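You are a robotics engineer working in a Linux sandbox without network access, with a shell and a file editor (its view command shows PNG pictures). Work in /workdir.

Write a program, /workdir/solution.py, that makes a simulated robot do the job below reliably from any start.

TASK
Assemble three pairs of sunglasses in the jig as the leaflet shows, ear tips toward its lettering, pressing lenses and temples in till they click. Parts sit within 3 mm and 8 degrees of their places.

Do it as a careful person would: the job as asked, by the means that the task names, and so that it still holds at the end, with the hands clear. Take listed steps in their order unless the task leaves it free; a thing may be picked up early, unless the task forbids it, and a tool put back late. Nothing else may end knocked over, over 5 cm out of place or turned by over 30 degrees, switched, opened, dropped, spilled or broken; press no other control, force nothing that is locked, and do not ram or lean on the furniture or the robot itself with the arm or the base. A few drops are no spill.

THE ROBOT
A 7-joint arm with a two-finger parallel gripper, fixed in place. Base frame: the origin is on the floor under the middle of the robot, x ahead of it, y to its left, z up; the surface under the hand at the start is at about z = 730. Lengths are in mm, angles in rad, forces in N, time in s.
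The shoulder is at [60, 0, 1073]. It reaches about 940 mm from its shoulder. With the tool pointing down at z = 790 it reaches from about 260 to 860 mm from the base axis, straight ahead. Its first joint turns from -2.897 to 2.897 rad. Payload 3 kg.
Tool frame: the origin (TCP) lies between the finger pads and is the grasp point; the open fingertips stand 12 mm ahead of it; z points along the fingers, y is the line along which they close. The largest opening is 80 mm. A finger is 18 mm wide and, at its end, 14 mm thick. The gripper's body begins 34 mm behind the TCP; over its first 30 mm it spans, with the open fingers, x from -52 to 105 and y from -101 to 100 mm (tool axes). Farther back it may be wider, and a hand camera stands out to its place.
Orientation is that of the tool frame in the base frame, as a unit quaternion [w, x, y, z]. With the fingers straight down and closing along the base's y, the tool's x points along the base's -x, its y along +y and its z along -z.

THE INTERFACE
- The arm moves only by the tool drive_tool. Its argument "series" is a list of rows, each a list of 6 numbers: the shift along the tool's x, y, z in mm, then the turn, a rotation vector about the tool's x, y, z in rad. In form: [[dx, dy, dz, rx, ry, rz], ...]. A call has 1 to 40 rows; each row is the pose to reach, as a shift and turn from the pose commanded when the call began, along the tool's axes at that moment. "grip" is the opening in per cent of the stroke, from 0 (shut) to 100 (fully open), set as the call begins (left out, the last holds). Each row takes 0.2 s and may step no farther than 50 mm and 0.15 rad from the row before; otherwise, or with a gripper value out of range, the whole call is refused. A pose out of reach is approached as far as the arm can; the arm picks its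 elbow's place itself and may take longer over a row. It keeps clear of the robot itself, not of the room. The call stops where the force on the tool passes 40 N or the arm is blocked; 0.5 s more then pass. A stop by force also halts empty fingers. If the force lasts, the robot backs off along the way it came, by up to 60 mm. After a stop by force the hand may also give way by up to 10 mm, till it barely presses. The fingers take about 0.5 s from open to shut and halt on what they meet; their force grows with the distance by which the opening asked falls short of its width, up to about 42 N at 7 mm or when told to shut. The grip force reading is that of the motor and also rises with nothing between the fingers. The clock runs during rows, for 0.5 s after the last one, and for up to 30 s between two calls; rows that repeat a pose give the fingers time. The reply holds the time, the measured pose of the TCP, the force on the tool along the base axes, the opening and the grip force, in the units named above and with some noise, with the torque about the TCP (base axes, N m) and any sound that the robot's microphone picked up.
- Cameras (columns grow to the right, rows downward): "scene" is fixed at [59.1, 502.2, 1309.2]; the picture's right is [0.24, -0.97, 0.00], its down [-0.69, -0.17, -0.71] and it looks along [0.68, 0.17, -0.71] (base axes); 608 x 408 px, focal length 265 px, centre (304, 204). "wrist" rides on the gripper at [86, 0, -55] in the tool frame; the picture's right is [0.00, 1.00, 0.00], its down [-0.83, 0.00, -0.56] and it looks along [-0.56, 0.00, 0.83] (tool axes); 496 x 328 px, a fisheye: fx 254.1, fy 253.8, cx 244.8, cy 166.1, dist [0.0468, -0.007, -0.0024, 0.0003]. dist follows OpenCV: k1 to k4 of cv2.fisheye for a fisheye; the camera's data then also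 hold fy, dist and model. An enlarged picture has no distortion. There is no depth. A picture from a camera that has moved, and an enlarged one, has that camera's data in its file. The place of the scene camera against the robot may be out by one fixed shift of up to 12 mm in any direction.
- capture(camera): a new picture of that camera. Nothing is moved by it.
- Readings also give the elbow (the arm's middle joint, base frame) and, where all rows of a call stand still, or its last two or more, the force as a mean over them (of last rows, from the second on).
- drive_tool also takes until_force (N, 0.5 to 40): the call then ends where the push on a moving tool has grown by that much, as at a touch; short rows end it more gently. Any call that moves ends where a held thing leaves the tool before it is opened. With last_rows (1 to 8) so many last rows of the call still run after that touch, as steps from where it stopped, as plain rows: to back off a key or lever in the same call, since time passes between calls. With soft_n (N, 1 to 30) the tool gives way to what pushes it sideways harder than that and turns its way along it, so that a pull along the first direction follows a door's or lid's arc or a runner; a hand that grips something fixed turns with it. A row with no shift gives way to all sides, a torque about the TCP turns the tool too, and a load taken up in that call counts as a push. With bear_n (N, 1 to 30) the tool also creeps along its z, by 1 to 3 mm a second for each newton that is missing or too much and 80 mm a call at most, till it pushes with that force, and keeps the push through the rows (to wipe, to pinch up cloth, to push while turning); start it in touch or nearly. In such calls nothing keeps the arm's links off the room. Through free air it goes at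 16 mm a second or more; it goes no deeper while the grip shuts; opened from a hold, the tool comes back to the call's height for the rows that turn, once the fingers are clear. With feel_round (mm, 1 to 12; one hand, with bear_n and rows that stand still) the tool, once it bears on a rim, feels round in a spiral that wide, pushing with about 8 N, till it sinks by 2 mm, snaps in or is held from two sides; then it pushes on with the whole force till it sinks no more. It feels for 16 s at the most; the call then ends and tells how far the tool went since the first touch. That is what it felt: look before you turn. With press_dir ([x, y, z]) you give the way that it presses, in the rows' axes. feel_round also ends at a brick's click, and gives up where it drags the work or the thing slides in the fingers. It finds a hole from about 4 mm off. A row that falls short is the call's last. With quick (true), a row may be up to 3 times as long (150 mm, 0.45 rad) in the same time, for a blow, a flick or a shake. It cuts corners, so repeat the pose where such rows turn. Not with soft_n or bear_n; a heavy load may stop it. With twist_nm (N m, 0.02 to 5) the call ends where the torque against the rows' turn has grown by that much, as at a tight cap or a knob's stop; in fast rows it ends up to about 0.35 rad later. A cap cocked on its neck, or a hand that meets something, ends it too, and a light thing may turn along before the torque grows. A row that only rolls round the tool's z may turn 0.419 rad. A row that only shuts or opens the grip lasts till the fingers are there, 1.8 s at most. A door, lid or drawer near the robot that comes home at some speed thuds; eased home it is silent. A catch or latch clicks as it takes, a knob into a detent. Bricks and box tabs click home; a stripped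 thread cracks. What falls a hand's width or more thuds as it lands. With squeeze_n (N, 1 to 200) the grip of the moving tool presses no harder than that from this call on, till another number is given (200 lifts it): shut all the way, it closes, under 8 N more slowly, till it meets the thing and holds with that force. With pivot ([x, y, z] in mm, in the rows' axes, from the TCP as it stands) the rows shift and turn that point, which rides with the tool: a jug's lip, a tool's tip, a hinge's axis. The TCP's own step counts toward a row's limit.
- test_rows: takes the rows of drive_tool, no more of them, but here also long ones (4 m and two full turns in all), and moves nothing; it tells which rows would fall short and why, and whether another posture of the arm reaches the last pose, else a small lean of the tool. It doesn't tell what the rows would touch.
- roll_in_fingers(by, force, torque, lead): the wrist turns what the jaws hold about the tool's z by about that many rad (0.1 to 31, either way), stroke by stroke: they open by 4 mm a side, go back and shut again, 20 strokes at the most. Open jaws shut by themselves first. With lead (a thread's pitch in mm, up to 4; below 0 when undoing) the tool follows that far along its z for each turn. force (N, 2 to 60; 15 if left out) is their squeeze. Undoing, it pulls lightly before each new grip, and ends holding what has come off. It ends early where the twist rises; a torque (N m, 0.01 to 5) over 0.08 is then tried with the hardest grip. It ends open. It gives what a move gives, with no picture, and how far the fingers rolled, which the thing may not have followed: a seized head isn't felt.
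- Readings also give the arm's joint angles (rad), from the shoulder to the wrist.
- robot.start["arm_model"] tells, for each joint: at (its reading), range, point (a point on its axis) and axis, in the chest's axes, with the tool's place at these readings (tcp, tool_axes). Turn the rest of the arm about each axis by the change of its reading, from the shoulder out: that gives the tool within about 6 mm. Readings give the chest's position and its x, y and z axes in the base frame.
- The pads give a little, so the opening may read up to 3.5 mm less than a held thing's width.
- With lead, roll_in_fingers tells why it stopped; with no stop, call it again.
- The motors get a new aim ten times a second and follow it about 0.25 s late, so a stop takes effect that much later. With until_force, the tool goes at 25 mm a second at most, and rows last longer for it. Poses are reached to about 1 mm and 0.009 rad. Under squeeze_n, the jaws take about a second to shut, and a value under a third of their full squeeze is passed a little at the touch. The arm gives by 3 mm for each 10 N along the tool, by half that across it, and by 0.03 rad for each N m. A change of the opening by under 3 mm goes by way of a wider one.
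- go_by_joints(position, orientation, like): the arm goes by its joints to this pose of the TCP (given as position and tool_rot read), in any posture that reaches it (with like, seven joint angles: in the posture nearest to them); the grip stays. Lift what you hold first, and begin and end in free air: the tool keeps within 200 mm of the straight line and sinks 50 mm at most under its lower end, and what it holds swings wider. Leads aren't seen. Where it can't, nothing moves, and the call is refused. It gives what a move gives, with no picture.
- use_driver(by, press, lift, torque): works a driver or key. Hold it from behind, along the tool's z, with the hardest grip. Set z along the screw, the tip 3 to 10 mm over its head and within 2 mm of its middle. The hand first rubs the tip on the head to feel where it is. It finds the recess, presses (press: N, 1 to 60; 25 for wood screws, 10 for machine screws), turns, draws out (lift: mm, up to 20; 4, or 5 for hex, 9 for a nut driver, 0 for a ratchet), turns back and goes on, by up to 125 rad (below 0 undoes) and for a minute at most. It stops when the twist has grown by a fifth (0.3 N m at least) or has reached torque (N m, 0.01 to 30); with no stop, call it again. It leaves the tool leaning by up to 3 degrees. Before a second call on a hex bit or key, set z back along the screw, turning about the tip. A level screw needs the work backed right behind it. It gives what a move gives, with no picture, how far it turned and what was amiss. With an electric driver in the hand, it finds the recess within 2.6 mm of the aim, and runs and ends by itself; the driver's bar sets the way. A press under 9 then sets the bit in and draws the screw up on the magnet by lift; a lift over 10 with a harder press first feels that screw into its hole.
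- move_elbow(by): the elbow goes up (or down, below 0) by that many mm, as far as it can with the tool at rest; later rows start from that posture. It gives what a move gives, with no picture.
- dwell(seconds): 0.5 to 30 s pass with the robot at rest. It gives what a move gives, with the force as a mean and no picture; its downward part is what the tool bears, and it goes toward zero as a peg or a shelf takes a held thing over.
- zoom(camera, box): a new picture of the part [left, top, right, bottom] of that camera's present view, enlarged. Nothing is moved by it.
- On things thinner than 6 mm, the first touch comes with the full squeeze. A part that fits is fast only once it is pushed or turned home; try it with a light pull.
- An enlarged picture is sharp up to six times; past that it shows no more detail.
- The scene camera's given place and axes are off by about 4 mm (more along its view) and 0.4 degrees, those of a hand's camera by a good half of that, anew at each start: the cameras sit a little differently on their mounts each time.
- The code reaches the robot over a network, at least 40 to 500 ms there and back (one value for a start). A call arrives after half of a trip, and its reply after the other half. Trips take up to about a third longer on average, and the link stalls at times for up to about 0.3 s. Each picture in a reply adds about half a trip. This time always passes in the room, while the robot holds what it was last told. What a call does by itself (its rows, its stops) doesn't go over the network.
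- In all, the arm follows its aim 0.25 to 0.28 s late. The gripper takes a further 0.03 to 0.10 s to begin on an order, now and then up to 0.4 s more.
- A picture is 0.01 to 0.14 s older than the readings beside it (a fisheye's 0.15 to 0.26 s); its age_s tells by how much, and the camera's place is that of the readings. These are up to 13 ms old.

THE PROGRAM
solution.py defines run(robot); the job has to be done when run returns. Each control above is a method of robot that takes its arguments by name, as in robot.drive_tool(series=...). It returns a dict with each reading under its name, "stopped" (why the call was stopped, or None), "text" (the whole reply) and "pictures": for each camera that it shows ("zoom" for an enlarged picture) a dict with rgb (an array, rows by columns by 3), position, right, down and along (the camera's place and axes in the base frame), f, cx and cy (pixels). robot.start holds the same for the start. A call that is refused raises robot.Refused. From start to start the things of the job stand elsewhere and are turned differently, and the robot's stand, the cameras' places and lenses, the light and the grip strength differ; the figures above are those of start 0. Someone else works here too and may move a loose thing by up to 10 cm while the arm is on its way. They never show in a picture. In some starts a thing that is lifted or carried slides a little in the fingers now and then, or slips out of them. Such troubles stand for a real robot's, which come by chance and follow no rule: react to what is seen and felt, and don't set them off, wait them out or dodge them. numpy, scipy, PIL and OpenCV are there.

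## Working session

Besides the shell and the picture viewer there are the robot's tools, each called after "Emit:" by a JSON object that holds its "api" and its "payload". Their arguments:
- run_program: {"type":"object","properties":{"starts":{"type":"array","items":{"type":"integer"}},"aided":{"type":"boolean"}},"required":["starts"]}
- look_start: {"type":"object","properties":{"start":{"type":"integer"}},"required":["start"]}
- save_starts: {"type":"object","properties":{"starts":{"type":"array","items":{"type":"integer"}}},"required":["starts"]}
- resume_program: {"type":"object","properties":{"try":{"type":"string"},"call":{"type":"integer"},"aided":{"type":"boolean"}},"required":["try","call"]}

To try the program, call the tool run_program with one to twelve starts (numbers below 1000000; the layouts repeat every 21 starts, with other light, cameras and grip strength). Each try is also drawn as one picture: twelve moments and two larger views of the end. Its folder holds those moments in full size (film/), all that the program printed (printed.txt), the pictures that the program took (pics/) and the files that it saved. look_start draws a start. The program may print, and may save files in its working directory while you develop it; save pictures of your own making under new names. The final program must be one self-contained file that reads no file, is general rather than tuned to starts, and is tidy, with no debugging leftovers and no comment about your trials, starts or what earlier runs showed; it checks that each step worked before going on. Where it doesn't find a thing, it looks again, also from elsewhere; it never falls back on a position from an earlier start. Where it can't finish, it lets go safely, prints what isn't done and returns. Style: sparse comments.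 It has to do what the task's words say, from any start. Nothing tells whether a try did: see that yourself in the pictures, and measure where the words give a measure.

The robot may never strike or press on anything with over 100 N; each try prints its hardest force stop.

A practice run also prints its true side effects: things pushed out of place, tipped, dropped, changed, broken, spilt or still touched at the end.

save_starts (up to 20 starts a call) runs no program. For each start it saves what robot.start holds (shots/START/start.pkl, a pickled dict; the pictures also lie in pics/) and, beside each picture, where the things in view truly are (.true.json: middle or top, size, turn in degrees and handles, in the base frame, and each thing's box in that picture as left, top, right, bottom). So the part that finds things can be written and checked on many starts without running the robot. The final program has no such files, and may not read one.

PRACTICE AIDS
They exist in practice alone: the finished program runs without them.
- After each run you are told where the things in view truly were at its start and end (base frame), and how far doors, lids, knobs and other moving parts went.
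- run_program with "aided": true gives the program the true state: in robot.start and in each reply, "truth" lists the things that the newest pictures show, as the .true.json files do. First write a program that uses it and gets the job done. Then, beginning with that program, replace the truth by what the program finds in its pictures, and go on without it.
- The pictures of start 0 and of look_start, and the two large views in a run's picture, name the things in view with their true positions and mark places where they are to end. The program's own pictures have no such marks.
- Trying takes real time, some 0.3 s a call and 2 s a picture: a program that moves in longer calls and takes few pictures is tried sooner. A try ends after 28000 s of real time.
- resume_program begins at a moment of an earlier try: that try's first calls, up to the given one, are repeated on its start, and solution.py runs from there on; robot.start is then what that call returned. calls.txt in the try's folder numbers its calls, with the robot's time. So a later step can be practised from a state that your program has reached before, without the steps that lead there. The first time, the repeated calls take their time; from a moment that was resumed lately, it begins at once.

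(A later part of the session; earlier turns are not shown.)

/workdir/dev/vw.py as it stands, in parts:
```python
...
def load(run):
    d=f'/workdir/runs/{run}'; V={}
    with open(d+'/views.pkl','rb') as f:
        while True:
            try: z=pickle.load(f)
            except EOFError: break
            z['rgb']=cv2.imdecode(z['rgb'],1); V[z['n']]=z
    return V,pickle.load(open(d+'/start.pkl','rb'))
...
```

```bash
cd /workdir && cat src/e_job.py
```

```text
# ---------------------------------------------------------------- the job

class Job:
    ATTEMPTS, FAILURES = 14, 8

    def __init__(self, robot):
        self.arm, self.scene = Arm(robot), Scene()
        self.calibrated = False
        self.part, self.held, self.origin = None, None, None

    # Looking about

    def sweep(self, offset):
        stops = [turn(z=bearing) @ hand_pose((480 - offset, 0, 1060)) for bearing in np.linspace(46, -24, 6)]
        stops += [turn(z=bearing) @ hand_pose((670 - offset, 0, 1030), 0, 15) for bearing in np.linspace(-30, 40, 7)]
        stops += [hand_pose((630 - offset, y + offset, 1000), 0, -20) for y in np.linspace(560, -270, 9)]
        self.travel(stops[0])
        self.arm.grip(80)
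        views = []
        for T in stops:
            self.arm.move(T)
            self.arm.raise_elbow()
            views.append(self.arm.look(carry(T, (-75, 0, 310)), 205))
        return views

    def calibrate(self, views):
        """Measure the camera's mount by looking at the lenses from all sides."""
        scene, flat = self.scene, (10, 10, 0.03, 0.01, 0.01, 10)
        lenses = [(lens.shape, T) for lens in scene.lenses[::2]
                  for T in lens.spots(lens.shape, views, scene.area, POST_TOP, 2)]
        nearest = sorted((T[:3, 3] for _, T in lenses), key=lambda p: norm(p - scene.jig[:3, 3]))
        target, views = np.mean(nearest[:2], 0), list(views)
        for yaw, lean in ((-70, 0), (0, 22), (0, -22), (90, 0), (160, 0)):
            self.travel(hand_pose(target, 0, lean, yaw) @ shift(-20, 0, -100))
            views.append(self.arm.look(target, 75))
        sightings = [(shape, T, flat, views) for shape, T in [(JIG, scene.jig)] + lenses]
        scene.jig, self.calibrated = calibrate(self.arm.mount, sightings)[0], True
        log('mount', np.round(to_row(self.arm.mount.error), 4).tolist(), 'jig', P6(scene.jig))  # DEV

    def survey(self):
        scene = self.scene
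        for offset in (0, 50):
            views = self.sweep(offset)
            if scene.jig is None:
                scene.find_jig(views)
            if scene.jig is None:
                continue
            if not self.calibrated:
                self.calibrate(views)
            scene.update(views)
            if all(part.seen if part.done else part.pose is not None for part in scene.parts):
                return

    def locate(self, part):
        """Refine the pose of a part from close by."""
        shape = part.visible(part.pose)
        T, score = fit(shape, part.pose, [self.arm.look(part.middle(), shape.radius + 14)], part.slack(part.pose))
        log('locate', round(score, 2), P6(inv(part.pose) @ T))  # DEV
        if score < 0.4 or not near(T, part.pose, 10, 12):
            part.false_finds.append(part.pose)
            raise Trouble("it is not where it was")
        part.pose = T

    # Carrying

    def travel(self, T):
        """Go up, across and down, no higher than the things on the way ask for."""
        arm, obstacles = self.arm, self.scene.obstacles(self.part)

        def clear(P):
            boxes = hand_boxes(P, arm.opening)
            boxes[:, 6] = 12
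            load = load_crowding(self.part, P @ self.held, obstacles) if self.part else 0
            return max(crowding(P, boxes, obstacles), load) < 0.2

        if crowding(T, hand_boxes(T, arm.opening), obstacles) > 8:
            raise Trouble("there is no room for the hand")
        ways = list(routes(arm.aim, T))
        free = (way for way in ways if clear(way[-1])
                and all(clear(P) for A, B in zip(way, way[1:]) for P in path(A, B, 15)))
        highest = [way for way in ways if len(way) == 2][-1]
        for P in (*next(free, highest), T):
            if not near(arm.aim, P, 0.5, 0.3):
                arm.move(P, step=28 if self.part or P is T else 40)
                arm.raise_elbow()

    def pick(self, part, grasp):
        arm, standing = self.arm, part.stands(part.pose)
        arm.grip(grasp.opening)
        self.travel(part.pose @ grasp.pose @ shift(z=-APPROACH))
        self.locate(part)
        T, gap = part.pose @ grasp.pose, 36 if standing else 14
        part.failed_grasps.append(T)
        arm.settle(T @ shift(z=-gap))
        arm.touch(T, 4, gap / 9)
        if not near(arm.at, T, 2.7, 3):
            arm.move(T @ shift(z=-APPROACH))
            raise Trouble("the fingers met something")
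        if arm.grip(0, part.squeeze) < 1.5:
            raise Trouble("the fingers shut on nothing")
        self.part, self.held, self.origin = part, inv(arm.at) @ part.pose, part.pose
        part.home = part.pose if part.home is None else part.home
        part.pose, part.false_finds = None, []
        arm.move(shift(z=48 if standing else 25) @ arm.aim, step=8, soft_n=3 if standing else 30)
        self.keep_to_lane(arm.aim @ self.held)
        self.inspect()
        part.failed_grasps = []

    def keep_to_lane(self, T):
        """Bring a temple from the rack abreast of a pose, in the lane between the jig and the rack."""
        jig = self.scene.jig
        if self.part.stands(self.origin) and (inv(jig) @ self.origin)[1, 3] > LANE:
            self.travel(pose((LANE - (inv(jig) @ T)[1, 3]) * jig[:3, 1]) @ T @ inv(self.held))

    def inspect(self):
        """Measure how the part lies in the fingers."""
        arm, part = self.arm, self.part
        arm.rest()
        if arm.opening < 1.5:
            raise Trouble("it slipped out of the fingers")
        views = [arm.look(carry(arm.at @ self.held, point), radius) for point, radius in part.close_ups()]
        best, least = None, 0.45
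        for guess in part.slides(arm.at, self.held):
            T, score = part.fit_held(guess, views)
            if score > least:
                best, least = T, score
            if least > 0.85:
                break
        log('in hand', round(least, 2), best is not None and P6(inv(arm.at @ self.held) @ best))  # DEV
        if best is None:
            raise Trouble("it can't be made out in the fingers")
        self.held = inv(arm.at) @ best
        return views

    def hover(self, goal):
        """Hold the part at a pose, looking again if it has slid in the fingers."""
        for _ in range(3):
            self.arm.settle(goal @ inv(self.held))
            views = self.inspect()
            if near(self.arm.at @ self.held, goal, 3.5, 4):
                break
        return views

    def release(self, rest=None):
        arm, part = self.arm, self.part
        part.pose, self.part = arm.at @ self.held if rest is None else rest, None
        arm.grip(arm.opening + 9)
        if isinstance(part, Frame) and tilt_of(arm.aim @ DOWN) > 50:
            # The rims would stay hanging on level fingers, so these tip down as they draw back.
            x, y, _ = carry(arm.aim, (0, 0, -70))
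            arm.move(hand_pose((x, y, arm.aim[2, 3]), yaw=hand_angles(arm.aim)[2]), step=5, soft_n=30)
            part.pose = part.flattened(part.pose) @ shift(y=part.shape.hi[1] * 0.7)
        arm.move(arm.aim @ shift(z=-APPROACH), step=12, soft_n=30)

    def lay(self, place):
        arm, T = self.arm, place @ inv(self.held)
        start, end = (48, 3) if self.part.stands(place) else (20, -10)
        self.travel(shift(z=start) @ T)
        arm.settle(shift(z=start - 6) @ T)
        arm.touch(shift(z=end) @ T, 3, 1.5)
        self.release(place)

    def set_aside(self, part, plan):
        if part.stands(plan.goal):
            self.enter_hinge(part, plan.goal)
            self.release(plan.goal @ part.loose)
        else:
            place = plan.goal @ plan.grasp.pose @ self.held
            self.lay(part.grounded(place, TABLE))
            part.pose = part.flattened(part.pose)
        self.locate(part)

    # Fitting

    def track_frame(self, frame, views):
        """Refresh the pose of a frame front in the jig; gives how it changed."""
        T, score = fit(frame.outside, frame.pose, views, (2, 2, 0.01, 0.01, 0.01, 0.15), (12, 7, 4, 3))
        log('frame', round(score, 2), P6(inv(frame.pose) @ T))  # DEV
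        if score < 0.3 or not near(T, frame.pose, 4, 3):
            raise Trouble("its frame front has moved")
        change, frame.pose = T @ inv(frame.pose), T
        return change

    def fit_frame(self, frame, seat):
        arm = self.arm
        self.travel(shift(z=22) @ seat @ inv(self.held))
        views = self.hover(shift(z=13) @ seat)
        pins, score = fit(PINS, seat, views, (2, 0.01, 0.01, 0.01, 0.01, 0.01), (8, 5, 3))
        log('pins', round(score, 2), P6(inv(seat) @ pins))  # DEV
        if score > 0.3 and near(pins, seat, 2.5, 1):
            seat = pins
        arm.align(shift(z=7) @ seat, self.held, 0.6)
        arm.feel(shift(z=0.7) @ seat @ inv(self.held), 4)
        log('down', P6(inv(seat) @ arm.at @ self.held))  # DEV
        self.release()
        views = [arm.look(seat[:3, 3], 88)]
        T, score = fit(frame.shape, frame.pose, views, (3, 3, 3, 5, 5, 5))
        log('laid', round(score, 2), P6(inv(seat) @ T))  # DEV
        hinges = [HINGE, HINGE * [-1, 1, 1]]
        if score < 0.5 or abs(carry(inv(seat) @ T, hinges) - hinges).max() > 2.3:
            raise Trouble("it does not lie between the pins")
        frame.pose, frame.done = seat, True
        self.track_frame(frame, views)

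    def fit_lens(self, lens, seat):
        arm, clicks = self.arm, self.arm.clicks
        self.travel(shift(z=28) @ seat @ inv(self.held))
        self.hover(shift(z=14) @ seat)
        seat = self.track_frame(self.scene.frame_at(seat), [arm.look(seat[:3, 3], 48)]) @ seat
        arm.align(shift(z=5) @ seat, self.held, 0.35)
        arm.feel(shift(z=-1) @ seat @ inv(self.held), 3, 0.8)
        log('down', P6(inv(seat) @ arm.at @ self.held))  # DEV
        self.release()
        self.press_lens(lens, seat, clicks)

    def press_lens(self, lens, seat, clicks):
        arm = self.arm
        T, score = fit(lens.shape, seat, [arm.look(seat[:3, 3], 38)], (3, 3, 3, 5, 5, 5))
        log('laid', round(score, 2), P6(inv(seat) @ T))  # DEV
        if score < 0.35 or not near(T, seat, 4.5, 10):
            raise Trouble("it does not lie in its rim")
        lens.pose = T
        arm.grip(0)
        top = hand_pose(carry(seat, (0, 0, LENS_THICK + FINGERTIP)), yaw=hand_angles(arm.aim)[2])
        arm.settle(shift(z=6) @ top)
        if self.press(top, clicks):
            lens.pose, lens.done = seat, True
        arm.move(shift(z=30) @ top, step=12, soft_n=30)
        if not lens.done:
            lens.pose = None
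            raise Trouble("it did not click")

    def enter_hinge(self, temple, seat):
        """Bring the peg of the held temple halfway into a hinge; gives the tool's pose for the full depth."""
        arm, above = self.arm, shift(z=PEG + 26) @ seat
        self.keep_to_lane(above)
        self.travel(above @ inv(self.held))
        self.inspect()
        for ahead, aside in ((0, 0), (0, 0), (1, 0), (-1, 0), (0, 1), (0, -1), (2, 0), (-2, 0), *product((1, -1), (1, -1))):
            views = self.hover(shift(z=PEG + 7) @ seat)
            seat = self.track_frame(self.scene.frame_at(seat), views[:1]) @ seat
            offset = carry(turn(z=hand_angles(arm.aim)[2]), (1.2 * ahead, 0.8 * aside, PEG + 2))
            arm.align(pose(offset) @ seat, self.held, 0.35)
            for force in (4, 6):
                home = shift(z=-(inv(seat) @ arm.at @ self.held)[2, 3]) @ arm.aim
                arm.feel(shift(z=3) @ home, force, 0.9)
                height = (inv(seat) @ arm.at @ self.held)[2, 3]
                log('down', P6(inv(seat) @ arm.at @ self.held))  # DEV
                if height < 4.3:
                    return shift(z=-height) @ arm.at
                if height > PEG - 1:
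                    break
            arm.move(shift(z=PEG + 7) @ home, step=3, soft_n=30)
        raise Trouble("it did not go into the hinge")

    def fit_temple(self, temple, seat):
        clicks = self.arm.clicks
        for _ in range(3):
            if self.press(self.enter_hinge(temple, seat), clicks):
                temple.done = True
                self.release(seat)
                return
            self.arm.move(shift(z=PEG + 7) @ self.arm.aim, step=3, soft_n=3)
        raise Trouble("it did not click")

    def press(self, home, clicks):
        """Push down ever harder till a click is heard, unless the part stays well above its place."""
        arm = self.arm
        for force in (8, 15, 24):
            if arm.clicks > clicks:
                break
            arm.feel(shift(z=-1 - force / 3) @ home, force, 1)
            if arm.at[2, 3] > home[2, 3] + 4:
                break
        log('pressed', P6(inv(home) @ arm.at), arm.clicks - clicks)  # DEV
        return arm.clicks > clicks

    # The whole

    def next_part(self):
        """The leaflet's order, but a part that gives trouble waits for the others of its step."""
        scene = self.scene
        todo = [part for part in scene.parts if not part.done and part.pose is not None
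                and part.attempts < self.ATTEMPTS and part.failures < self.FAILURES]
        in_the_way = [other for part in todo if isinstance(part, Frame) for other in scene.blockers(part)]

        def rank(part):
            if isinstance(part, Frame):
                return 0, part.failures // 3, not scene.seats(part), -part.pose[2, 3]
            colour = list(STATIONS).index(part.colour)
            if isinstance(part, Lens):
                return 1, colour, part.failures // 3, -part.pose[1, 3]
            return 2, part.failures // 5, colour, -part.attempts, -part.pose[1, 3]

        return min((part for part in todo if scene.seats(part) or part in in_the_way), key=rank, default=None)

    def handle(self, part):
        arm = self.arm
        part.attempts += 1
        if isinstance(part, Lens) and part.attempts % 2 == 0:
            for seat, spin in product(self.scene.seats(part), part.symmetries):
                if near(part.pose, seat @ spin, 3.5, 16 if part.round else 8):
                    arm.grip(50)
                    self.travel(hand_pose(carry(seat, (0, 0, 60)), yaw=90))
                    return self.press_lens(part, seat, arm.clicks)
        plan = Planner(self.scene, part, arm.reaches).best()
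        if plan is None:
            raise Trouble("no way to grasp it")
        log('plan', part.name, round(plan.cost, 2), P6(plan.grasp.pose), np.round(hand_angles(part.pose @ plan.grasp.pose)), P6(plan.goal), plan.final)  # DEV
        self.pick(part, plan.grasp)
        if not plan.final:
            return self.set_aside(part, plan)
        return {Frame: self.fit_frame, Lens: self.fit_lens, Temple: self.fit_temple}[type(part)](part, plan.goal)

    def attempt(self, name, step, *arguments):
        try:
            step(*arguments)
            return True
        except (Trouble, self.arm.robot.Refused) as trouble:
            print(f"{name}: {str(trouble).split(';')[0]}")
            log('TROUBLE', name, trouble)  # DEV
            count_trouble()  # DEV
            return False

    def put_back(self):
        if self.arm.grip(0, self.part.squeeze) > 1.5:
            self.lay(self.origin)
        self.part = None

    def put_down(self):
        self.arm.touch(shift(z=TABLE - self.arm.at[2, 3]) @ self.arm.aim, 3, 3)
        self.release()

    def let_go(self):
        for step in (self.put_back, self.put_down):
            if self.part:
                self.attempt("letting go", step)
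        self.part = None

    def work(self):
        while True:
            for _ in range(3):
                if self.attempt("looking about", self.survey):
                    break
            part = self.next_part()
            if part is None:
                return
            while part and self.attempt(part.name, self.handle, part):
                part = self.next_part()
            if part:
                part.failures += 1
                self.let_go()


def run(robot):
    job = Job(robot)
    job.work()
    missing = [part.name for part in job.scene.parts if not (part.done and part.seen)]
    print("Not fitted, or not seen in place: " + ", ".join(missing) if missing else "All three pairs are assembled.")
```

```bash
cd /workdir && cat dev/build.sh dev/hook.py dev/injn.py dev/tr.sh dev/sub.py dev/vw.py dev/moved.py; ls; ls runs 2>/dev/null | tail -30
```

```text
#!/bin/bash
# build.sh dev [maxfail] | final
cd /workdir
if [ "$1" = final ]; then cat src/*.py | grep -v '# DEV' > solution.py; else (cat src/*.py; echo "MAXFAIL=${2:-99}"; cat $3 dev/hook.py) > solution.py; fi
python -m py_compile solution.py

# ---- dev hook
import pickle as _pk, time as _tm, warnings as _w
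_w.simplefilter('ignore', UserWarning)
class _Spy:
    def __init__(s, r):
        s.r = r; s.start = r.start; s.Refused = r.Refused; s.n = 0; s.f = open('trace.txt', 'w'); s.last = r.start; s.truth = r.start.get('truth')
        _pk.dump({k: v for k, v in r.start.items()}, open('start.pkl', 'wb'))
    def __getattr__(s, name):
        def call(**kw):
            s.n += 1
            try: r = getattr(s.r, name)(**kw)
            except s.r.Refused as e:
                print(s.n, name, 'REFUSED', e, file=s.f, flush=True); raise
            s.truth = r.get('truth')
            if name == 'zoom':
                z = dict(r['pictures']['zoom']); z['rgb'] = cv2.imencode('.jpg', z['rgb'], [1, 97, cv2.IMWRITE_JPEG_SAMPLING_FACTOR, cv2.IMWRITE_JPEG_SAMPLING_FACTOR_444])[1]
                with open('views.pkl', 'ab') as g: _pk.dump(dict(z, n=s.n, w=s.last['gripper_width'], truth=r.get('truth')), g)
                print(s.n, 'zoom', file=s.f, flush=True)
            elif name == 'test_rows':
                if 'short' in r['text']: print(s.n, r['text'][:150], file=s.f, flush=True)
            elif 'position' in r:
                s.last = r
                ex = [l for l in r['text'].split('\n') if l.split(':')[0] not in ('clock', 'position', 'tool_rot', 'ft_force', 'wrist_torque', 'gripper_width', 'gripper_force', 'joint angles', 'elbow', 'chest position', 'chest axes', "joints allow a turn about the tool's z of")]
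                a = {k: (round(v, 1) if isinstance(v, float) else v) for k, v in kw.items() if k not in ('series', 'like', 'orientation', 'position')}
                tgt = np.round(kw['series'][-1][:3], 1).tolist() + [len(kw['series'])] if 'series' in kw else np.round(kw.get('position', 0), 1).tolist()
                print(s.n, name[:5], tgt, a or '', '->', r['position'], 'F', r['ft_force'], 'w', r['gripper_width'], r['gripper_force'], 't', r["clock"], 'el', int(r['elbow'][2]), [e[:45] for e in ex if not e.startswith(("mean f","stops so"))] or '', file=s.f, flush=True)
            return r
        return call
def log(*a): print('#', *a, file=SPY.f, flush=True)
def P6(T): return np.round(T[:3, 3], 2).tolist(), np.round(Rotation.from_matrix(T[:3, :3]).as_euler('ZYX', degrees=True), 2).tolist()
def truth(name): return [(t['centre'], t['yaw'], t['tilt'], t['foot_top_z']) for t in SPY.truth or [] if name in t['name']]
class _Abort(Exception): pass
_troubles = [0]
def count_trouble():
    _troubles[0] += 1
    if _troubles[0] > MAXFAIL: raise _Abort
_run = run
def run(robot):
    global SPY
    SPY = _Spy(robot); t = _tm.process_time(); w = _tm.time()
    try: _run(SPY)
    except _Abort: print('aborted')
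    log('cpu', _tm.process_time() - t, 'wall', _tm.time() - w)

# ---- practice: drop parts at carrying height
KINDS = {'Frame': 0.7, 'Lens': 0.6, 'Temple': 0.0}
_init, _pick, _travel, _next = Job.__init__, Job.pick, Job.travel, Job.next_part
def init(self, robot):
    _init(self, robot); self.rng = np.random.default_rng(int(robot.start['pictures']['wrist']['rgb'].sum()) % 100000)
def pick(self, part, grasp):
    self._due = False; _pick(self, part, grasp)
    self._due = part.attempts == 1 and self.rng.random() < KINDS[type(part).__name__]
def travel(self, T):
    if self.part and self._due:
        self._due = False; arm = self.arm; way = []; aim = arm.aim
        def mv(P, step): way.extend(path(arm.aim, P, step)); arm.aim = P
        arm.move, arm.raise_elbow = mv, lambda: None
        try: _travel(self, T)
        finally: del arm.move, arm.raise_elbow; arm.aim = aim
        k = self.rng.integers(0, len(way))
        for i in range(0, k, 20): arm.follow(way[i:min(k, i + 20)])
        log('INJECT', self.part.name, P6(arm.at))
        arm.follow(way[k:k + 2], grip=(arm.opening + 8) / 0.8); arm.grip(0)
        raise Trouble('drop')
    _travel(self, T)
def nxt(self):
    p = _next(self)
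    if isinstance(p, Temple) and not KINDS['Temple']:
        print('left:', [q.name for q in self.scene.parts[:9] if not q.done]); raise _Abort
    return p
Job.__init__, Job.pick, Job.travel, Job.next_part = init, pick, travel, nxt
#!/bin/bash
# tr.sh RUN FROM-pattern lines
awk "/$2/{f=1} f" /workdir/runs/$1/trace.txt | grep "^#" | grep -v "confirm\|in hand\|# frame\|0.48 False\|# down" | tr -d '[](),' | sed 's/  */ /g;s/-0.0 /0 /g;s/\.0 / /g' | cut -c1-140 | uniq | head -${3:-40}
def sub(f,a,b):
    f='/workdir/'+f
    s=open(f).read(); assert s.count(a)==1,(f,a,s.count(a)); open(f,'w').write(s.replace(a,b))
import sys,pickle,cv2,numpy as np,glob
def load(run):
    d=f'/workdir/runs/{run}'; V={}
    with open(d+'/views.pkl','rb') as f:
        while True:
            try: z=pickle.load(f)
            except EOFError: break
            z['rgb']=cv2.imdecode(z['rgb'],1); V[z['n']]=z
    return V,pickle.load(open(d+'/start.pkl','rb'))
if __name__=='__main__':
    V,_=load(sys.argv[1]); cols,h=int(sys.argv[2]),int(sys.argv[3]); ns=[]
    for a in sys.argv[4:] or ['0-9999']:
        lo,hi=(a.split('-')*2)[:2]; ns+=[n for n in V if int(lo)<=n<=int(hi)]
    w=max(int(V[n]['rgb'].shape[1]*h/V[n]['rgb'].shape[0]) for n in ns)
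    M=np.zeros((-(-len(ns)//cols)*h,cols*w,3),np.uint8)
    for k,n in enumerate(ns):
        i=V[n]['rgb'][...,::-1]; i=cv2.resize(i,(int(i.shape[1]*h/i.shape[0]),h),interpolation=cv2.INTER_AREA); cv2.putText(i,str(n),(2,14),0,.5,(0,255,255))
        M[k//cols*h:k//cols*h+h,k%cols*w:k%cols*w+i.shape[1]]=i
    cv2.imwrite('/workdir/view/a.png',M)
import sys; sys.path.insert(0,'/workdir/dev')
from vw import load
import numpy as np
raw,_=load(sys.argv[1]); last={}
for n,r in raw.items():
    if n<int(sys.argv[3]): continue
    for t in r['truth'] or []:
        if sys.argv[2] in t['name']:
            v=np.r_[t['centre'],t['yaw'],t['tilt']]; L=last.setdefault(t['name'],[])
            if all(abs(v-o).max()>1.5 for o in L[-2:]): L.append(v); print(n,t['name'],v.astype(int))
__pycache__
dev
pics
runs
shots
solution.py
src
start0
view
021_start28
021_start31
021_start36
021_start38
021_start39
022_start42
022_start43
022_start44
022_start45
022_start46
022_start47
022_start48
022_start49
022_start50
022_start51
022_start52
022_start53
023_start50
024_start50
025_start50
026_start22
026_start23
026_start24
026_start29
026_start30
026_start33
026_start34
026_start35
026_start37
026_start40
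```

```bash
cd /workdir && for r in 35 23 34; do echo "== $r"; grep -n "out of reach" runs/026_start$r/trace.txt | head -3; n=$(grep -n "TROUBLE looking" runs/026_start$r/trace.txt | head -1 | cut -d: -f1); sed -n "$((n-12)),$((n+8))p" runs/026_start$r/trace.txt | cut -c1-230; done
```

```text
== 35
122:91 move_ 0 {'by': 300} -> [675.7, 324.1, 853.4] F [-0.1, 0.0, -0.8] w 39.9 0.1 t 135.4 el 1258 ['out of reach, approached as far as the arm ca']
249:193 move_ 0 {'by': 300} -> [392.3, -175.0, 1061.1] F [-0.1, -0.3, 0.5] w 79.8 0.1 t 279.6 el 1383 ['out of reach, approached as far as the arm ca']
334:257 move_ 0 {'by': 300} -> [657.9, -54.1, 786.1] F [0.4, 0.3, 0.6] w 22.8 23.9 t 375.2 el 1281 ['out of reach, approached as far as the arm ca']
278 drive [-4.1, -0.1, 28.7, 2]  -> [838.5, -131.7, 797.0] F [-0.4, 0.2, 0.5] w 21.6 0.0 t 403.1 el 1124 
279 dwell 0 {'seconds': 0.5} -> [838.6, -131.7, 797.3] F [0.6, -0.2, 0.0] w 21.6 0.0 t 404.3 el 1122 
280 zoom
# locate 0.79 ([0.54, -0.32, -0.0], [0.17, 0.18, 0.12])
281 go_by [837.2, -135.4, 767.2]  -> [837.1, -135.5, 768.0] F [-1.6, -0.3, 0.4] w 21.6 0.1 t 405.6 el 1103 
282 drive [-0.0, 0.0, 14.0, 9] {'until_force': 4, 'soft_n': 30} -> [836.9, -137.8, 753.0] F [-0.1, -1.1, -1.5] w 21.6 0.2 t 408.1 el 1091 
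283 drive [0.0, -0.0, -0.0, 1] {'grip': 0.0, 'squeeze_n': 25} -> [836.8, -137.4, 754.2] F [-0.1, -1.2, 2.2] w 13.9 19.6 t 409.2 el 1091 
284 drive [3.6, -0.0, -24.7, 4] {'soft_n': 30} -> [837.5, -136.7, 767.4] F [0.4, -0.1, 0.8] w 0.1 28.1 t 410.6 el 1101 ['stopped in row 4: the held thing left the too']
# TROUBLE red frame front stopped in row 4: the held thing left the tool; the commanded pose is now the measured one
285 drive [0.0, -0.0, -0.0, 1] {'grip': 0.0, 'squeeze_n': 25} -> [837.0, -136.6, 766.7] F [-0.2, 0.2, 0.0] w 0.1 27.5 t 411.5 el 1102 
286 drive [41.4, -0.8, -289.7, 8]  -> [837.6, -137.6, 1059.2] F [-0.6, -0.4, 0.3] w 0.1 27.9 t 415.0 el 1152 
287 drive [-515.8, 463.4, -74.9, 18]  -> [825.4, -122.8, 1059.0] F [0.4, 1.3, -0.2] w 0.1 28.0 t 416.2 el 1108 ['out of reach, approached as far as the arm ca']
# TROUBLE looking about a pose is out of reach
288 drive [0.1, -0.0, -1.0, 1]  -> [825.1, -122.9, 1060.6] F [-0.7, 0.3, -0.3] w 0.1 27.9 t 417.1 el 1107 
289 drive [-489.4, 466.0, -66.6, 17]  -> [824.3, -121.2, 1061.4] F [-1.2, -0.4, 0.3] w 0.1 28.3 t 418.0 el 1111 ['out of reach, approached as far as the arm ca']
# TROUBLE looking about a pose is out of reach
290 drive [-487.8, 465.0, -66.3, 17]  -> [824.2, -120.3, 1060.9] F [0.3, -0.4, -0.5] w 0.1 27.6 t 419.0 el 1115 ['out of reach, approached as far as the arm ca']
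# TROUBLE looking about a pose is out of reach
291 would fall short: row 1, 2, 3, 4, 5, 6, 7, 8 (row 1: joint 4 at its end (1 is at the shoulder); short by 96.0 mm and 0.035 rad; another posture of the
292 would fall short: row 1, 2, 3, 4, 5, 6, 7, 8, 9, 10, 11, 12, 13, 14 (row 1: joint 4 at its end (1 is at the shoulder); short by 96.0 mm and 0.035 rad;
293 would fall short: row 1, 2, 3, 4, 5, 6, 7, 8, 9, 10, 11, 12, 13, 14 (row 1: joint 4 at its end (1 is at the shoulder); short by 96.0 mm and 0.035 rad;
== 23
14:14 move_ 0 {'by': 300} -> [478.3, 34.7, 1059.3] F [-0.7, 0.1, 0.5] w 80.0 0.1 t 13.0 el 1397 ['out of reach, approached as far as the arm ca']
21:21 move_ 0 {'by': 300} -> [437.3, -194.7, 1061.9] F [-0.1, 0.4, 0.3] w 80.0 0.1 t 19.1 el 1396 ['out of reach, approached as far as the arm ca']
88:88 move_ 0 {'by': 300} -> [505.0, 308.5, 852.7] F [-0.2, -0.1, 0.6] w 80.0 0.0 t 90.3 el 1336 ['out of reach, approached as far as the arm ca']
1524 go_by [423.6, 35.5, 757.8]  -> [423.7, 35.9, 757.5] F [0.1, 0.4, 0.9] w 33.5 16.9 t 1629.9 el 1288 
1525 drive [0.0, -0.0, 24.0, 17] {'until_force': 3, 'soft_n': 30} -> [423.8, 36.1, 743.2] F [1.1, 0.3, 0.8] w 33.5 17.6 t 1632.9 el 1281 ['stopped in row 13: the force on the tool chan']
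1526 drive [0.0, 0.0, -0.7, 1] {'soft_n': 30} -> [423.8, 35.8, 744.4] F [0.3, 0.0, -0.1] w 33.5 17.1 t 1633.7 el 1282 
1527 drive [0.0, 0.0, 0.0, 1] {'grip': 53.1, 'squeeze_n': 200} -> [423.8, 35.9, 744.4] F [-0.9, 0.2, 1.0] w 42.5 0.1 t 1634.7 el 1282 
1528 drive [0.0, 0.0, -45.0, 4] {'soft_n': 30} -> [424.3, 35.7, 788.9] F [-0.5, -0.3, 1.0] w 42.5 0.0 t 1636.1 el 1308 
1529 dwell 0 {'seconds': 0.5} -> [424.4, 35.8, 788.6] F [-0.2, 0.0, 0.2] w 42.5 0.2 t 1637.1 el 1307 
1530 zoom
# locate 1.0 ([0.35, -0.02, -0.03], [-0.05, 0.28, -0.01])
1531 would fall short: row 1, 2, 3 (row 1: joint 5, 6 at its end (1 is at the shoulder); short by 12.0 mm and 0.017 rad; another posture of the arm reaches
1532 would fall short: row 1, 2, 3 (row 1: joint 5, 6 at its end (1 is at the shoulder); short by 12.0 mm and 0.017 rad; another posture of the arm reaches
# TROUBLE orange lens no way to grasp it
1533 drive [0.0, 0.8, -271.1, 7]  -> [424.2, 34.5, 858.0] F [0.9, 0.7, 0.5] w 42.5 0.0 t 1646.9 el 1343 ['out of reach, approached as far as the arm ca']
# TROUBLE looking about a pose is out of reach
1534 drive [-0.3, 0.3, -202.0, 6]  -> [423.9, 34.5, 860.7] F [0.3, -0.1, 0.4] w 42.5 0.0 t 1647.7 el 1349 ['out of reach, approached as far as the arm ca']
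# TROUBLE looking about a pose is out of reach
1535 drive [-0.3, -2.5, -199.3, 5]  -> [422.7, 35.1, 864.2] F [0.7, -0.2, -0.5] w 42.5 0.1 t 1648.6 el 1346 ['out of reach, approached as far as the arm ca']
# TROUBLE looking about a pose is out of reach
1536 would fall short: row 1, 2, 3 (row 1: joint 5, 6 at its end (1 is at the shoulder); short by 80.0 mm and 0.122 rad; another posture of the arm reaches
1537 would fall short: row 1, 2, 3 (row 1: joint 5, 6 at its end (1 is at the shoulder); short by 80.0 mm and 0.122 rad; another posture of the arm reaches
# TROUBLE orange lens no way to grasp it
1538 drive [-0.3, -2.5, -195.8, 5]  -> [421.9, 34.1, 867.2] F [-0.3, -0.2, 0.0] w 42.5 0.1 t 1658.0 el 1348 ['out of reach, approached as far as the arm ca']
== 34
2:2 move_ 0 {'by': 300} -> [335.2, 345.2, 1071.3] F [-0.9, 0.3, -0.1] w 79.9 0.1 t 5.8 el 1396 ['out of reach, approached as far as the arm ca']
142:107 move_ 0 {'by': 300} -> [332.4, 346.4, 1061.5] F [-0.5, 0.4, -0.2] w 0.0 23.2 t 179.1 el 1390 ['out of reach, approached as far as the arm ca']
243:188 move_ 0 {'by': 300} -> [660.8, 125.2, 780.6] F [-0.2, -0.6, -0.3] w 28.7 23.3 t 302.6 el 1268 ['out of reach, approached as far as the arm ca']
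371 move_ 0 {'by': 300} -> [667.7, 56.8, 1029.6] F [-0.2, 0.4, -0.6] w 79.3 0.1 t 569.8 el 1328 ['out of reach, approached as far as the arm ca']
372 dwell 0 {'seconds': 0.5} -> [667.7, 56.6, 1029.4] F [-0.3, -0.4, 0.0] w 79.3 0.0 t 571.1 el 1328 
373 zoom
374 drive [13.4, 135.5, 3.6, 4]  -> [641.8, 188.6, 1031.0] F [1.2, 0.5, 0.9] w 79.3 0.2 t 573.5 el 1310 
375 move_ 0 {'by': 300} -> [641.7, 188.5, 1030.8] F [0.7, -0.9, 0.6] w 79.3 0.0 t 574.8 el 1320 ['out of reach, approached as far as the arm ca']
376 dwell 0 {'seconds': 0.5} -> [641.7, 188.7, 1031.0] F [0.4, -0.1, -0.2] w 79.3 0.0 t 576.1 el 1320 
377 zoom
378 drive [13.4, 135.5, 3.6, 4]  -> [590.4, 317.3, 1030.1] F [0.6, 0.0, -1.3] w 79.3 0.1 t 578.5 el 1284 
379 move_ 0 {'by': 300} -> [590.2, 316.9, 1030.4] F [0.2, -1.0, 1.2] w 79.3 0.0 t 579.8 el 1289 ['out of reach, approached as far as the arm ca']
380 dwell 0 {'seconds': 0.5} -> [590.2, 316.8, 1030.4] F [0.0, -0.8, -0.5] w 79.3 0.1 t 581.2 el 1289 
381 zoom
382 drive [13.4, 135.5, 3.6, 4]  -> [545.3, 383.3, 1030.3] F [0.5, -0.8, -0.9] w 79.3 0.0 t 583.2 el 1212 ['out of reach, approached as far as the arm ca']
# TROUBLE looking about a pose is out of reach
383 drive [7.6, 0.1, -28.7, 1]  -> [546.9, 383.0, 1036.4] F [0.5, 0.0, 0.5] w 79.3 0.1 t 585.0 el 1217 ['out of reach, approached as far as the arm ca']
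# TROUBLE looking about a pose is out of reach
384 drive [6.1, 0.0, -22.8, 1]  -> [545.9, 381.2, 1049.0] F [-0.3, 0.5, 0.1] w 79.3 0.1 t 586.2 el 1228 ['out of reach, approached as far as the arm ca']
385 move_ 0 {'by': 300} -> [545.8, 381.4, 1048.9] F [0.0, 0.0, -0.8] w 79.3 0.0 t 587.4 el 1231 ['out of reach, approached as far as the arm ca']
386 drive [191.4, 91.9, 38.5, 6]  -> [334.1, 346.6, 1060.8] F [0.7, 0.6, 0.0] w 79.3 0.1 t 589.4 el 1252 
387 move_ 0 {'by': 300} -> [334.5, 347.1, 1060.7] F [-0.9, 0.3, 0.6] w 79.3 0.1 t 591.8 el 1395 ['out of reach, approached as far as the arm ca']
388 drive [0.0, 0.0, 0.0, 1] {'grip': 100.0, 'squeeze_n': 200} -> [335.0, 347.0, 1061.1] F [-0.9, -0.3, -0.5] w 79.3 0.0 t 593.0 el 1397 
389 drive [0.0, 0.0, 0.0, 1]  -> [334.9, 347.0, 1061.1] F [0.2, 1.1, 0.5] w 79.3 0.1 t 594.2 el 1397 
```

```bash
cd /workdir && ls runs/026_start35; head -c 1500 runs/026_start35/calls.txt; python - <<'E'
import pickle
s=pickle.load(open('runs/026_start35/start.pkl','rb'))
print(s.keys()); print(s['arm_model']); print(s['joint angles'], s['position'], s['tool_rot'])
E
```

```text
calls.txt
film
film.png
pics
printed.txt
solution.py
start.pkl
trace.txt
views.pkl
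1 3.4 s drive_tool
2 4.3 s drive_tool
3 5.2 s drive_tool
4 6.1 s drive_tool
5 7.3 s dwell
6 7.5 s zoom
7 9.0 s drive_tool
8 10.1 s dwell
9 10.3 s zoom
10 11.8 s drive_tool
11 13.1 s dwell
12 13.3 s zoom
13 14.7 s drive_tool
14 15.8 s dwell
15 16.0 s zoom
16 17.5 s drive_tool
17 18.7 s dwell
18 18.9 s zoom
19 20.4 s drive_tool
20 21.5 s dwell
21 21.7 s zoom
22 23.7 s drive_tool
23 24.8 s dwell
24 25.0 s zoom
25 26.6 s drive_tool
26 27.7 s dwell
27 27.9 s zoom
28 29.5 s drive_tool
29 30.7 s dwell
30 30.9 s zoom
31 32.5 s drive_tool
32 33.6 s dwell
33 33.8 s zoom
34 35.4 s drive_tool
35 36.6 s dwell
36 36.7 s zoom
37 38.3 s drive_tool
38 39.5 s dwell
39 39.6 s zoom
40 41.2 s drive_tool
41 42.4 s dwell
42 42.6 s zoom
43 45.1 s drive_tool
44 46.3 s dwell
45 46.4 s zoom
46 48.5 s drive_tool
47 49.7 s dwell
48 49.9 s zoom
49 51.3 s drive_tool
50 52.5 s dwell
51 52.6 s zoom
52 54.1 s drive_tool
53 55.3 s dwell
54 55.5 s zoom
55 56.8 s drive_tool
56 58.0 s dwell
57 58.1 s zoom
58 59.7 s drive_tool
59 60.9 s dwell
60 61.0 s zoom
61 62.4 s drive_tool
62 63.6 s dwell
63 63.8 s zoom
64 65.3 s drive_tool
65 66.5 s dwell
66 66.6 s zoom
67 68.2 s drive_tool
68 69.4 s dwell
69 69.5 s zoom
70 77.9 s drive_tool
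71 79.8 s drive_tool
72 81.0 s dwell
73 81.2 s zoom
74 84.2 s drive_tool
75 85.0 s drive_tool
76 86.2 s dwell
77 86.4 s zoom
78 87.4 s drive_tool
79 89.6 s drive_tool
80 90.8 s dwell
81 90.9 s zoom
82 94.5 s drive_tool
83 95.7 s dwell
84 95.9 s zoom
85 98.9 s drive_tool
86 100.0 s dwell
dict_keys(['stopped', 'text', 'clock', 'position', 'tool_rot', 'ft_force', 'wrist_torque', 'gripper_width', 'gripper_force', 'joint angles', 'elbow', 'chest position', 'chest axes', 'truth', 'pictures', 'arm_model'])
{'at': [-0.08639, -0.37001, -0.26896, 2.45009, -0.11083, 1.05208, -0.28309], 'range': [[-2.86234, 2.86234], [-1.72788, 1.72788], [-2.86234, 2.86234], [0.10472, 3.03687], [-2.86234, 2.86234], [-0.57596, 3.12414], [-3.64774, 2.07694]], 'point': [[60.0, 0.0, 0.0], [60.0, 0.0, 0.0], [-53.8, 9.9, 294.6], [18.1, -18.4, 323.4], [374.9, -131.5, 204.2], [374.9, -131.5, 204.2], [459.4, -156.1, 97.2]], 'axis': [[0.0, 0.0, 1.0], [0.0863, 0.9963, 0.0], [-0.3603, 0.0312, 0.9323], [0.33, 0.9391, 0.0961], [0.8339, -0.2423, -0.4958], [0.2791, 0.9603, 0.0001], [0.0, 0.0001, -1.0]], 'slides': [False, False, False, False, False, False, False], 'tcp': [459.4, -156.1, -2.8], 'tool_axes': [[-1.0, -0.0003, 0.0], [-0.0003, 1.0, 0.0001], [0.0, 0.0001, -1.0]]}
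[-0.087, -0.37, -0.269, 2.45, -0.11, 1.052, -0.283] [459.4, -155.8, 1070.1] [0.0, 0.0, 1.0, 0.0]
```

```bash
cd /workdir; for r in 22 23 24 29 30 33 34 37 40; do echo "== $r"; grep "INJECT\|TROUBLE\|^# plan.*lens" runs/026_start$r/trace.txt | awk '/INJECT.*lens/{f=1} f' | sed 's/# plan \([a-z]*\) lens \([0-9.]*\).*\(True\|False\)/p:\2\3/; s/# INJECT \([a-z]*\) lens.*/\nINJ \1/; s/# TROUBLE [a-z]* lens drop//; s/# TROUBLE [a-z]* lens /T:/' | cut -c1-34 | tr '\n' ' ' | sed 's/INJ/\nINJ/g; s/True//g; s/False/(aside)/g; s/the fingers met something/met/g; s/no way to grasp it/nograsp/g' | cut -c1-420; echo; done
```

```text
== 22
 
INJ green  p:1.35(aside) p:0.06 p:0.06  
INJ green  p:2.07 T:it slipped out of the fingers T:nograsp T:nograsp T:nograsp T:nograsp T:nograsp T:nograsp p:0.07 p:0.04  
INJ grey  p:0.11 p:0.08 p:0.05  
INJ orange  p:0.52 T:met p:1.28 T:met p:1.51(aside) T:met p:1.82(aside) T:met p:1.81(aside) T:met p:2.09 T:met p:2.44(aside) T:met 

== 23
 
INJ green  p:0.07 p:0.06  
INJ grey  p:0.09 p:0.03 p:0.07  
INJ orange  p:9.8(aside) T:met p:8.1(aside) T:met p:0.04  
INJ orange  p:1.35(aside) p:1.26(aside) p:1.26(aside) p:1.26(aside) p:1.26(aside) p:1.26(aside) p:1.26(aside) p:1.26(aside) p:1.26(aside) p:1.26(aside) p:1.26(aside) p:1.26(aside) p:1.26(aside) T:nograsp # TROUBLE looking about a pose is  # TROUBLE looking about a pose is  # TROUBLE looking about a pose is  T:nograsp # TROUBLE looking about a pose is  # TROUBLE looking about a pose is  # TROUBLE looking about a pose 

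== 24
 
INJ green  p:0.01 p:0.09 p:0.05  
INJ grey  p:0.05 p:0.04 p:0.07  
INJ orange  p:1.32(aside) p:0.07 p:0.06  
INJ orange  p:0.28 

== 29
 
INJ green  p:1.18 p:0.06  
INJ grey  p:0.03  
INJ grey  p:0.03 p:0.07 p:0.04 

== 30
 
INJ green  p:0.41 T:met p:1.17 T:met p:0.09  
INJ green  p:1.31(aside) T:stopped in row 4: the held thing p:1.78(aside) p:0.06 p:1.3(aside) p:0.06 T:stopped in row 9: the held thing p:2.06(aside) p:0.06 p:0.06 p:0.04 p:0.07 p:0.04 

== 33
 
INJ green  p:0.19 p:0.07  
INJ green  p:1.82(aside) p:0.06 p:0.05  
INJ grey  p:0.08 p:0.03 p:0.06  
INJ orange  p:0.32 T:met p:1.12 T:met p:0.03  
INJ orange  T:nograsp T:nograsp p:1.79(aside) p:0.06 T:nograsp T:nograsp T:nograsp T:nograsp T:nograsp 

== 34
 
INJ grey  p:0.16 p:0.04 T:stopped in row 3: the held thing p:0.27 p:0.06  
INJ orange  # TROUBLE looking about a pose is  # TROUBLE looking about a pose is  p:1.79(aside) p:0.06 p:0.04  
INJ orange  p:0.32 T:the force on the tool passed its p:0.82 T:the force on the tool passed its p:1.3(aside) p:0.06 

== 37
 
INJ green  p:0.01 p:0.08 p:0.05 p:0.04  
INJ grey  p:0.03 T:the force on the tool passed its p:0.12 p:0.06 p:0.04  
INJ orange  p:0.55 

== 40
 
INJ green  p:1.3(aside) p:0.06 p:0.07  
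INJ grey  p:0.04  
INJ grey  p:0.16 p:0.08  
INJ orange  p:0.08 p:0.22  
INJ orange  p:0.09 
```

```bash
cd /workdir && for r in 34 37; do echo "== $r"; for n in $(grep -n "TROUBLE.*force on the tool" runs/026_start$r/trace.txt | cut -d: -f1); do sed -n "$((n-9)),$((n))p" runs/026_start$r/trace.txt | grep -v "zoom\|dwell" | cut -c1-200; echo; done; done
```

```text
== 34
# search orange lens 0.95 ([573.02, -57.78, 730.0], [89.79, 0.0, 0.0])
# plan orange lens 0.32 ([0.0, 0.0, 13.2], [-0.0, 0.0, 180.0]) [  0.   0. -90.] ([660.63, -89.31, 743.99], [90.2, 0.0, 0.0]) True
1074 drive [0.0, 0.0, -0.0, 1] {'grip': 50.0, 'squeeze_n': 200} -> [628.9, -270.7, 999.5] F [0.7, 0.2, 1.1] w 40.3 0.1 t 1614.3 el 1365 
1075 drive [53.5, 212.2, -19.5, 14]  -> [572.1, -59.1, 1000.2] F [0.4, -1.1, -0.1] w 40.3 0.0 t 1618.2 el 1389 
1076 drive [0.0, 0.0, 211.8, 8]  -> [573.9, -59.3, 787.4] F [-0.2, -0.2, 0.5] w 40.3 0.1 t 1620.6 el 1315 
# locate 0.97 ([-0.17, 0.55, 0.01], [-0.32, 0.35, -0.01])
1079 go_by [572.5, -57.8, 757.2]  -> [572.4, -57.8, 762.8] F [-0.2, -0.8, -0.2] w 40.3 0.1 t 1623.9 el 1302 ['stopped: the force on the tool passed its lim']
# TROUBLE orange lens the force on the tool passed its limit at 40 N (the readings are from after the stop); the commanded pose is now the measured one

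# plan orange lens 0.82 ([0.0, 0.0, 13.2], [-0.0, 0.0, 180.0]) [  0.   0. -90.] ([660.63, -89.31, 743.99], [90.2, 0.0, 0.0]) True
1151 drive [0.0, 0.0, -0.0, 1] {'grip': 57.5, 'squeeze_n': 200} -> [631.0, -269.4, 1001.0] F [0.2, 0.9, 0.6] w 46.0 0.0 t 1733.5 el 1364 
1152 drive [53.4, 212.1, -19.4, 14]  -> [572.7, -58.4, 1000.5] F [-1.0, 0.0, 0.3] w 46.0 0.1 t 1737.3 el 1389 
1153 drive [0.0, 0.0, 211.8, 8]  -> [573.0, -56.3, 788.2] F [0.2, -0.3, -0.6] w 46.0 0.0 t 1739.9 el 1309 
1154 move_ 0 {'by': 300} -> [572.9, -56.4, 788.1] F [0.6, -0.5, 1.1] w 46.0 0.0 t 1741.3 el 1316 ['out of reach, approached as far as the arm ca']
# locate 0.97 ([-0.14, 0.99, 0.01], [-0.0, 0.36, -0.02])
1157 go_by [572.2, -57.8, 757.2]  -> [571.6, -56.4, 764.1] F [0.7, -0.1, 2.3] w 46.0 0.1 t 1744.6 el 1302 ['stopped: the force on the tool passed its lim']
# TROUBLE orange lens the force on the tool passed its limit at 40 N (the readings are from after the stop); the commanded pose is now the measured one

== 37
# search grey lens 0.85 ([556.93, 166.84, 730.0], [90.29, 0.0, 0.0])
# plan grey lens 0.03 ([0.0, 0.0, 13.2], [180.0, 0.0, 180.0]) [ 0.  0. 90.] ([660.04, 189.77, 744.0], [90.05, 0.0, 0.0]) True
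627 drive [0.0, 0.0, -0.0, 1] {'grip': 72.5, 'squeeze_n': 200} -> [630.0, -269.7, 1000.6] F [-0.4, -0.2, 0.6] w 58.3 0.1 t 780.4 el 1366 
628 drive [68.7, 436.8, -25.0, 14]  -> [555.8, 166.5, 999.4] F [0.4, -0.6, -1.0] w 58.3 0.1 t 783.9 el 1387 
629 drive [0.0, 0.0, 211.8, 8]  -> [556.8, 167.2, 788.6] F [0.1, 0.6, 0.7] w 58.3 0.0 t 786.1 el 1319 
# locate 0.99 ([0.09, 0.1, 0.0], [-0.08, -0.08, 0.05])
632 go_by [556.9, 166.9, 757.2]  -> [556.5, 166.9, 764.0] F [-0.5, -0.3, 1.7] w 58.3 0.1 t 788.5 el 1304 ['stopped: the force on the tool passed its lim']
# TROUBLE grey lens the force on the tool passed its limit at 40 N (the readings are from after the stop); the commanded pose is now the measured one
```

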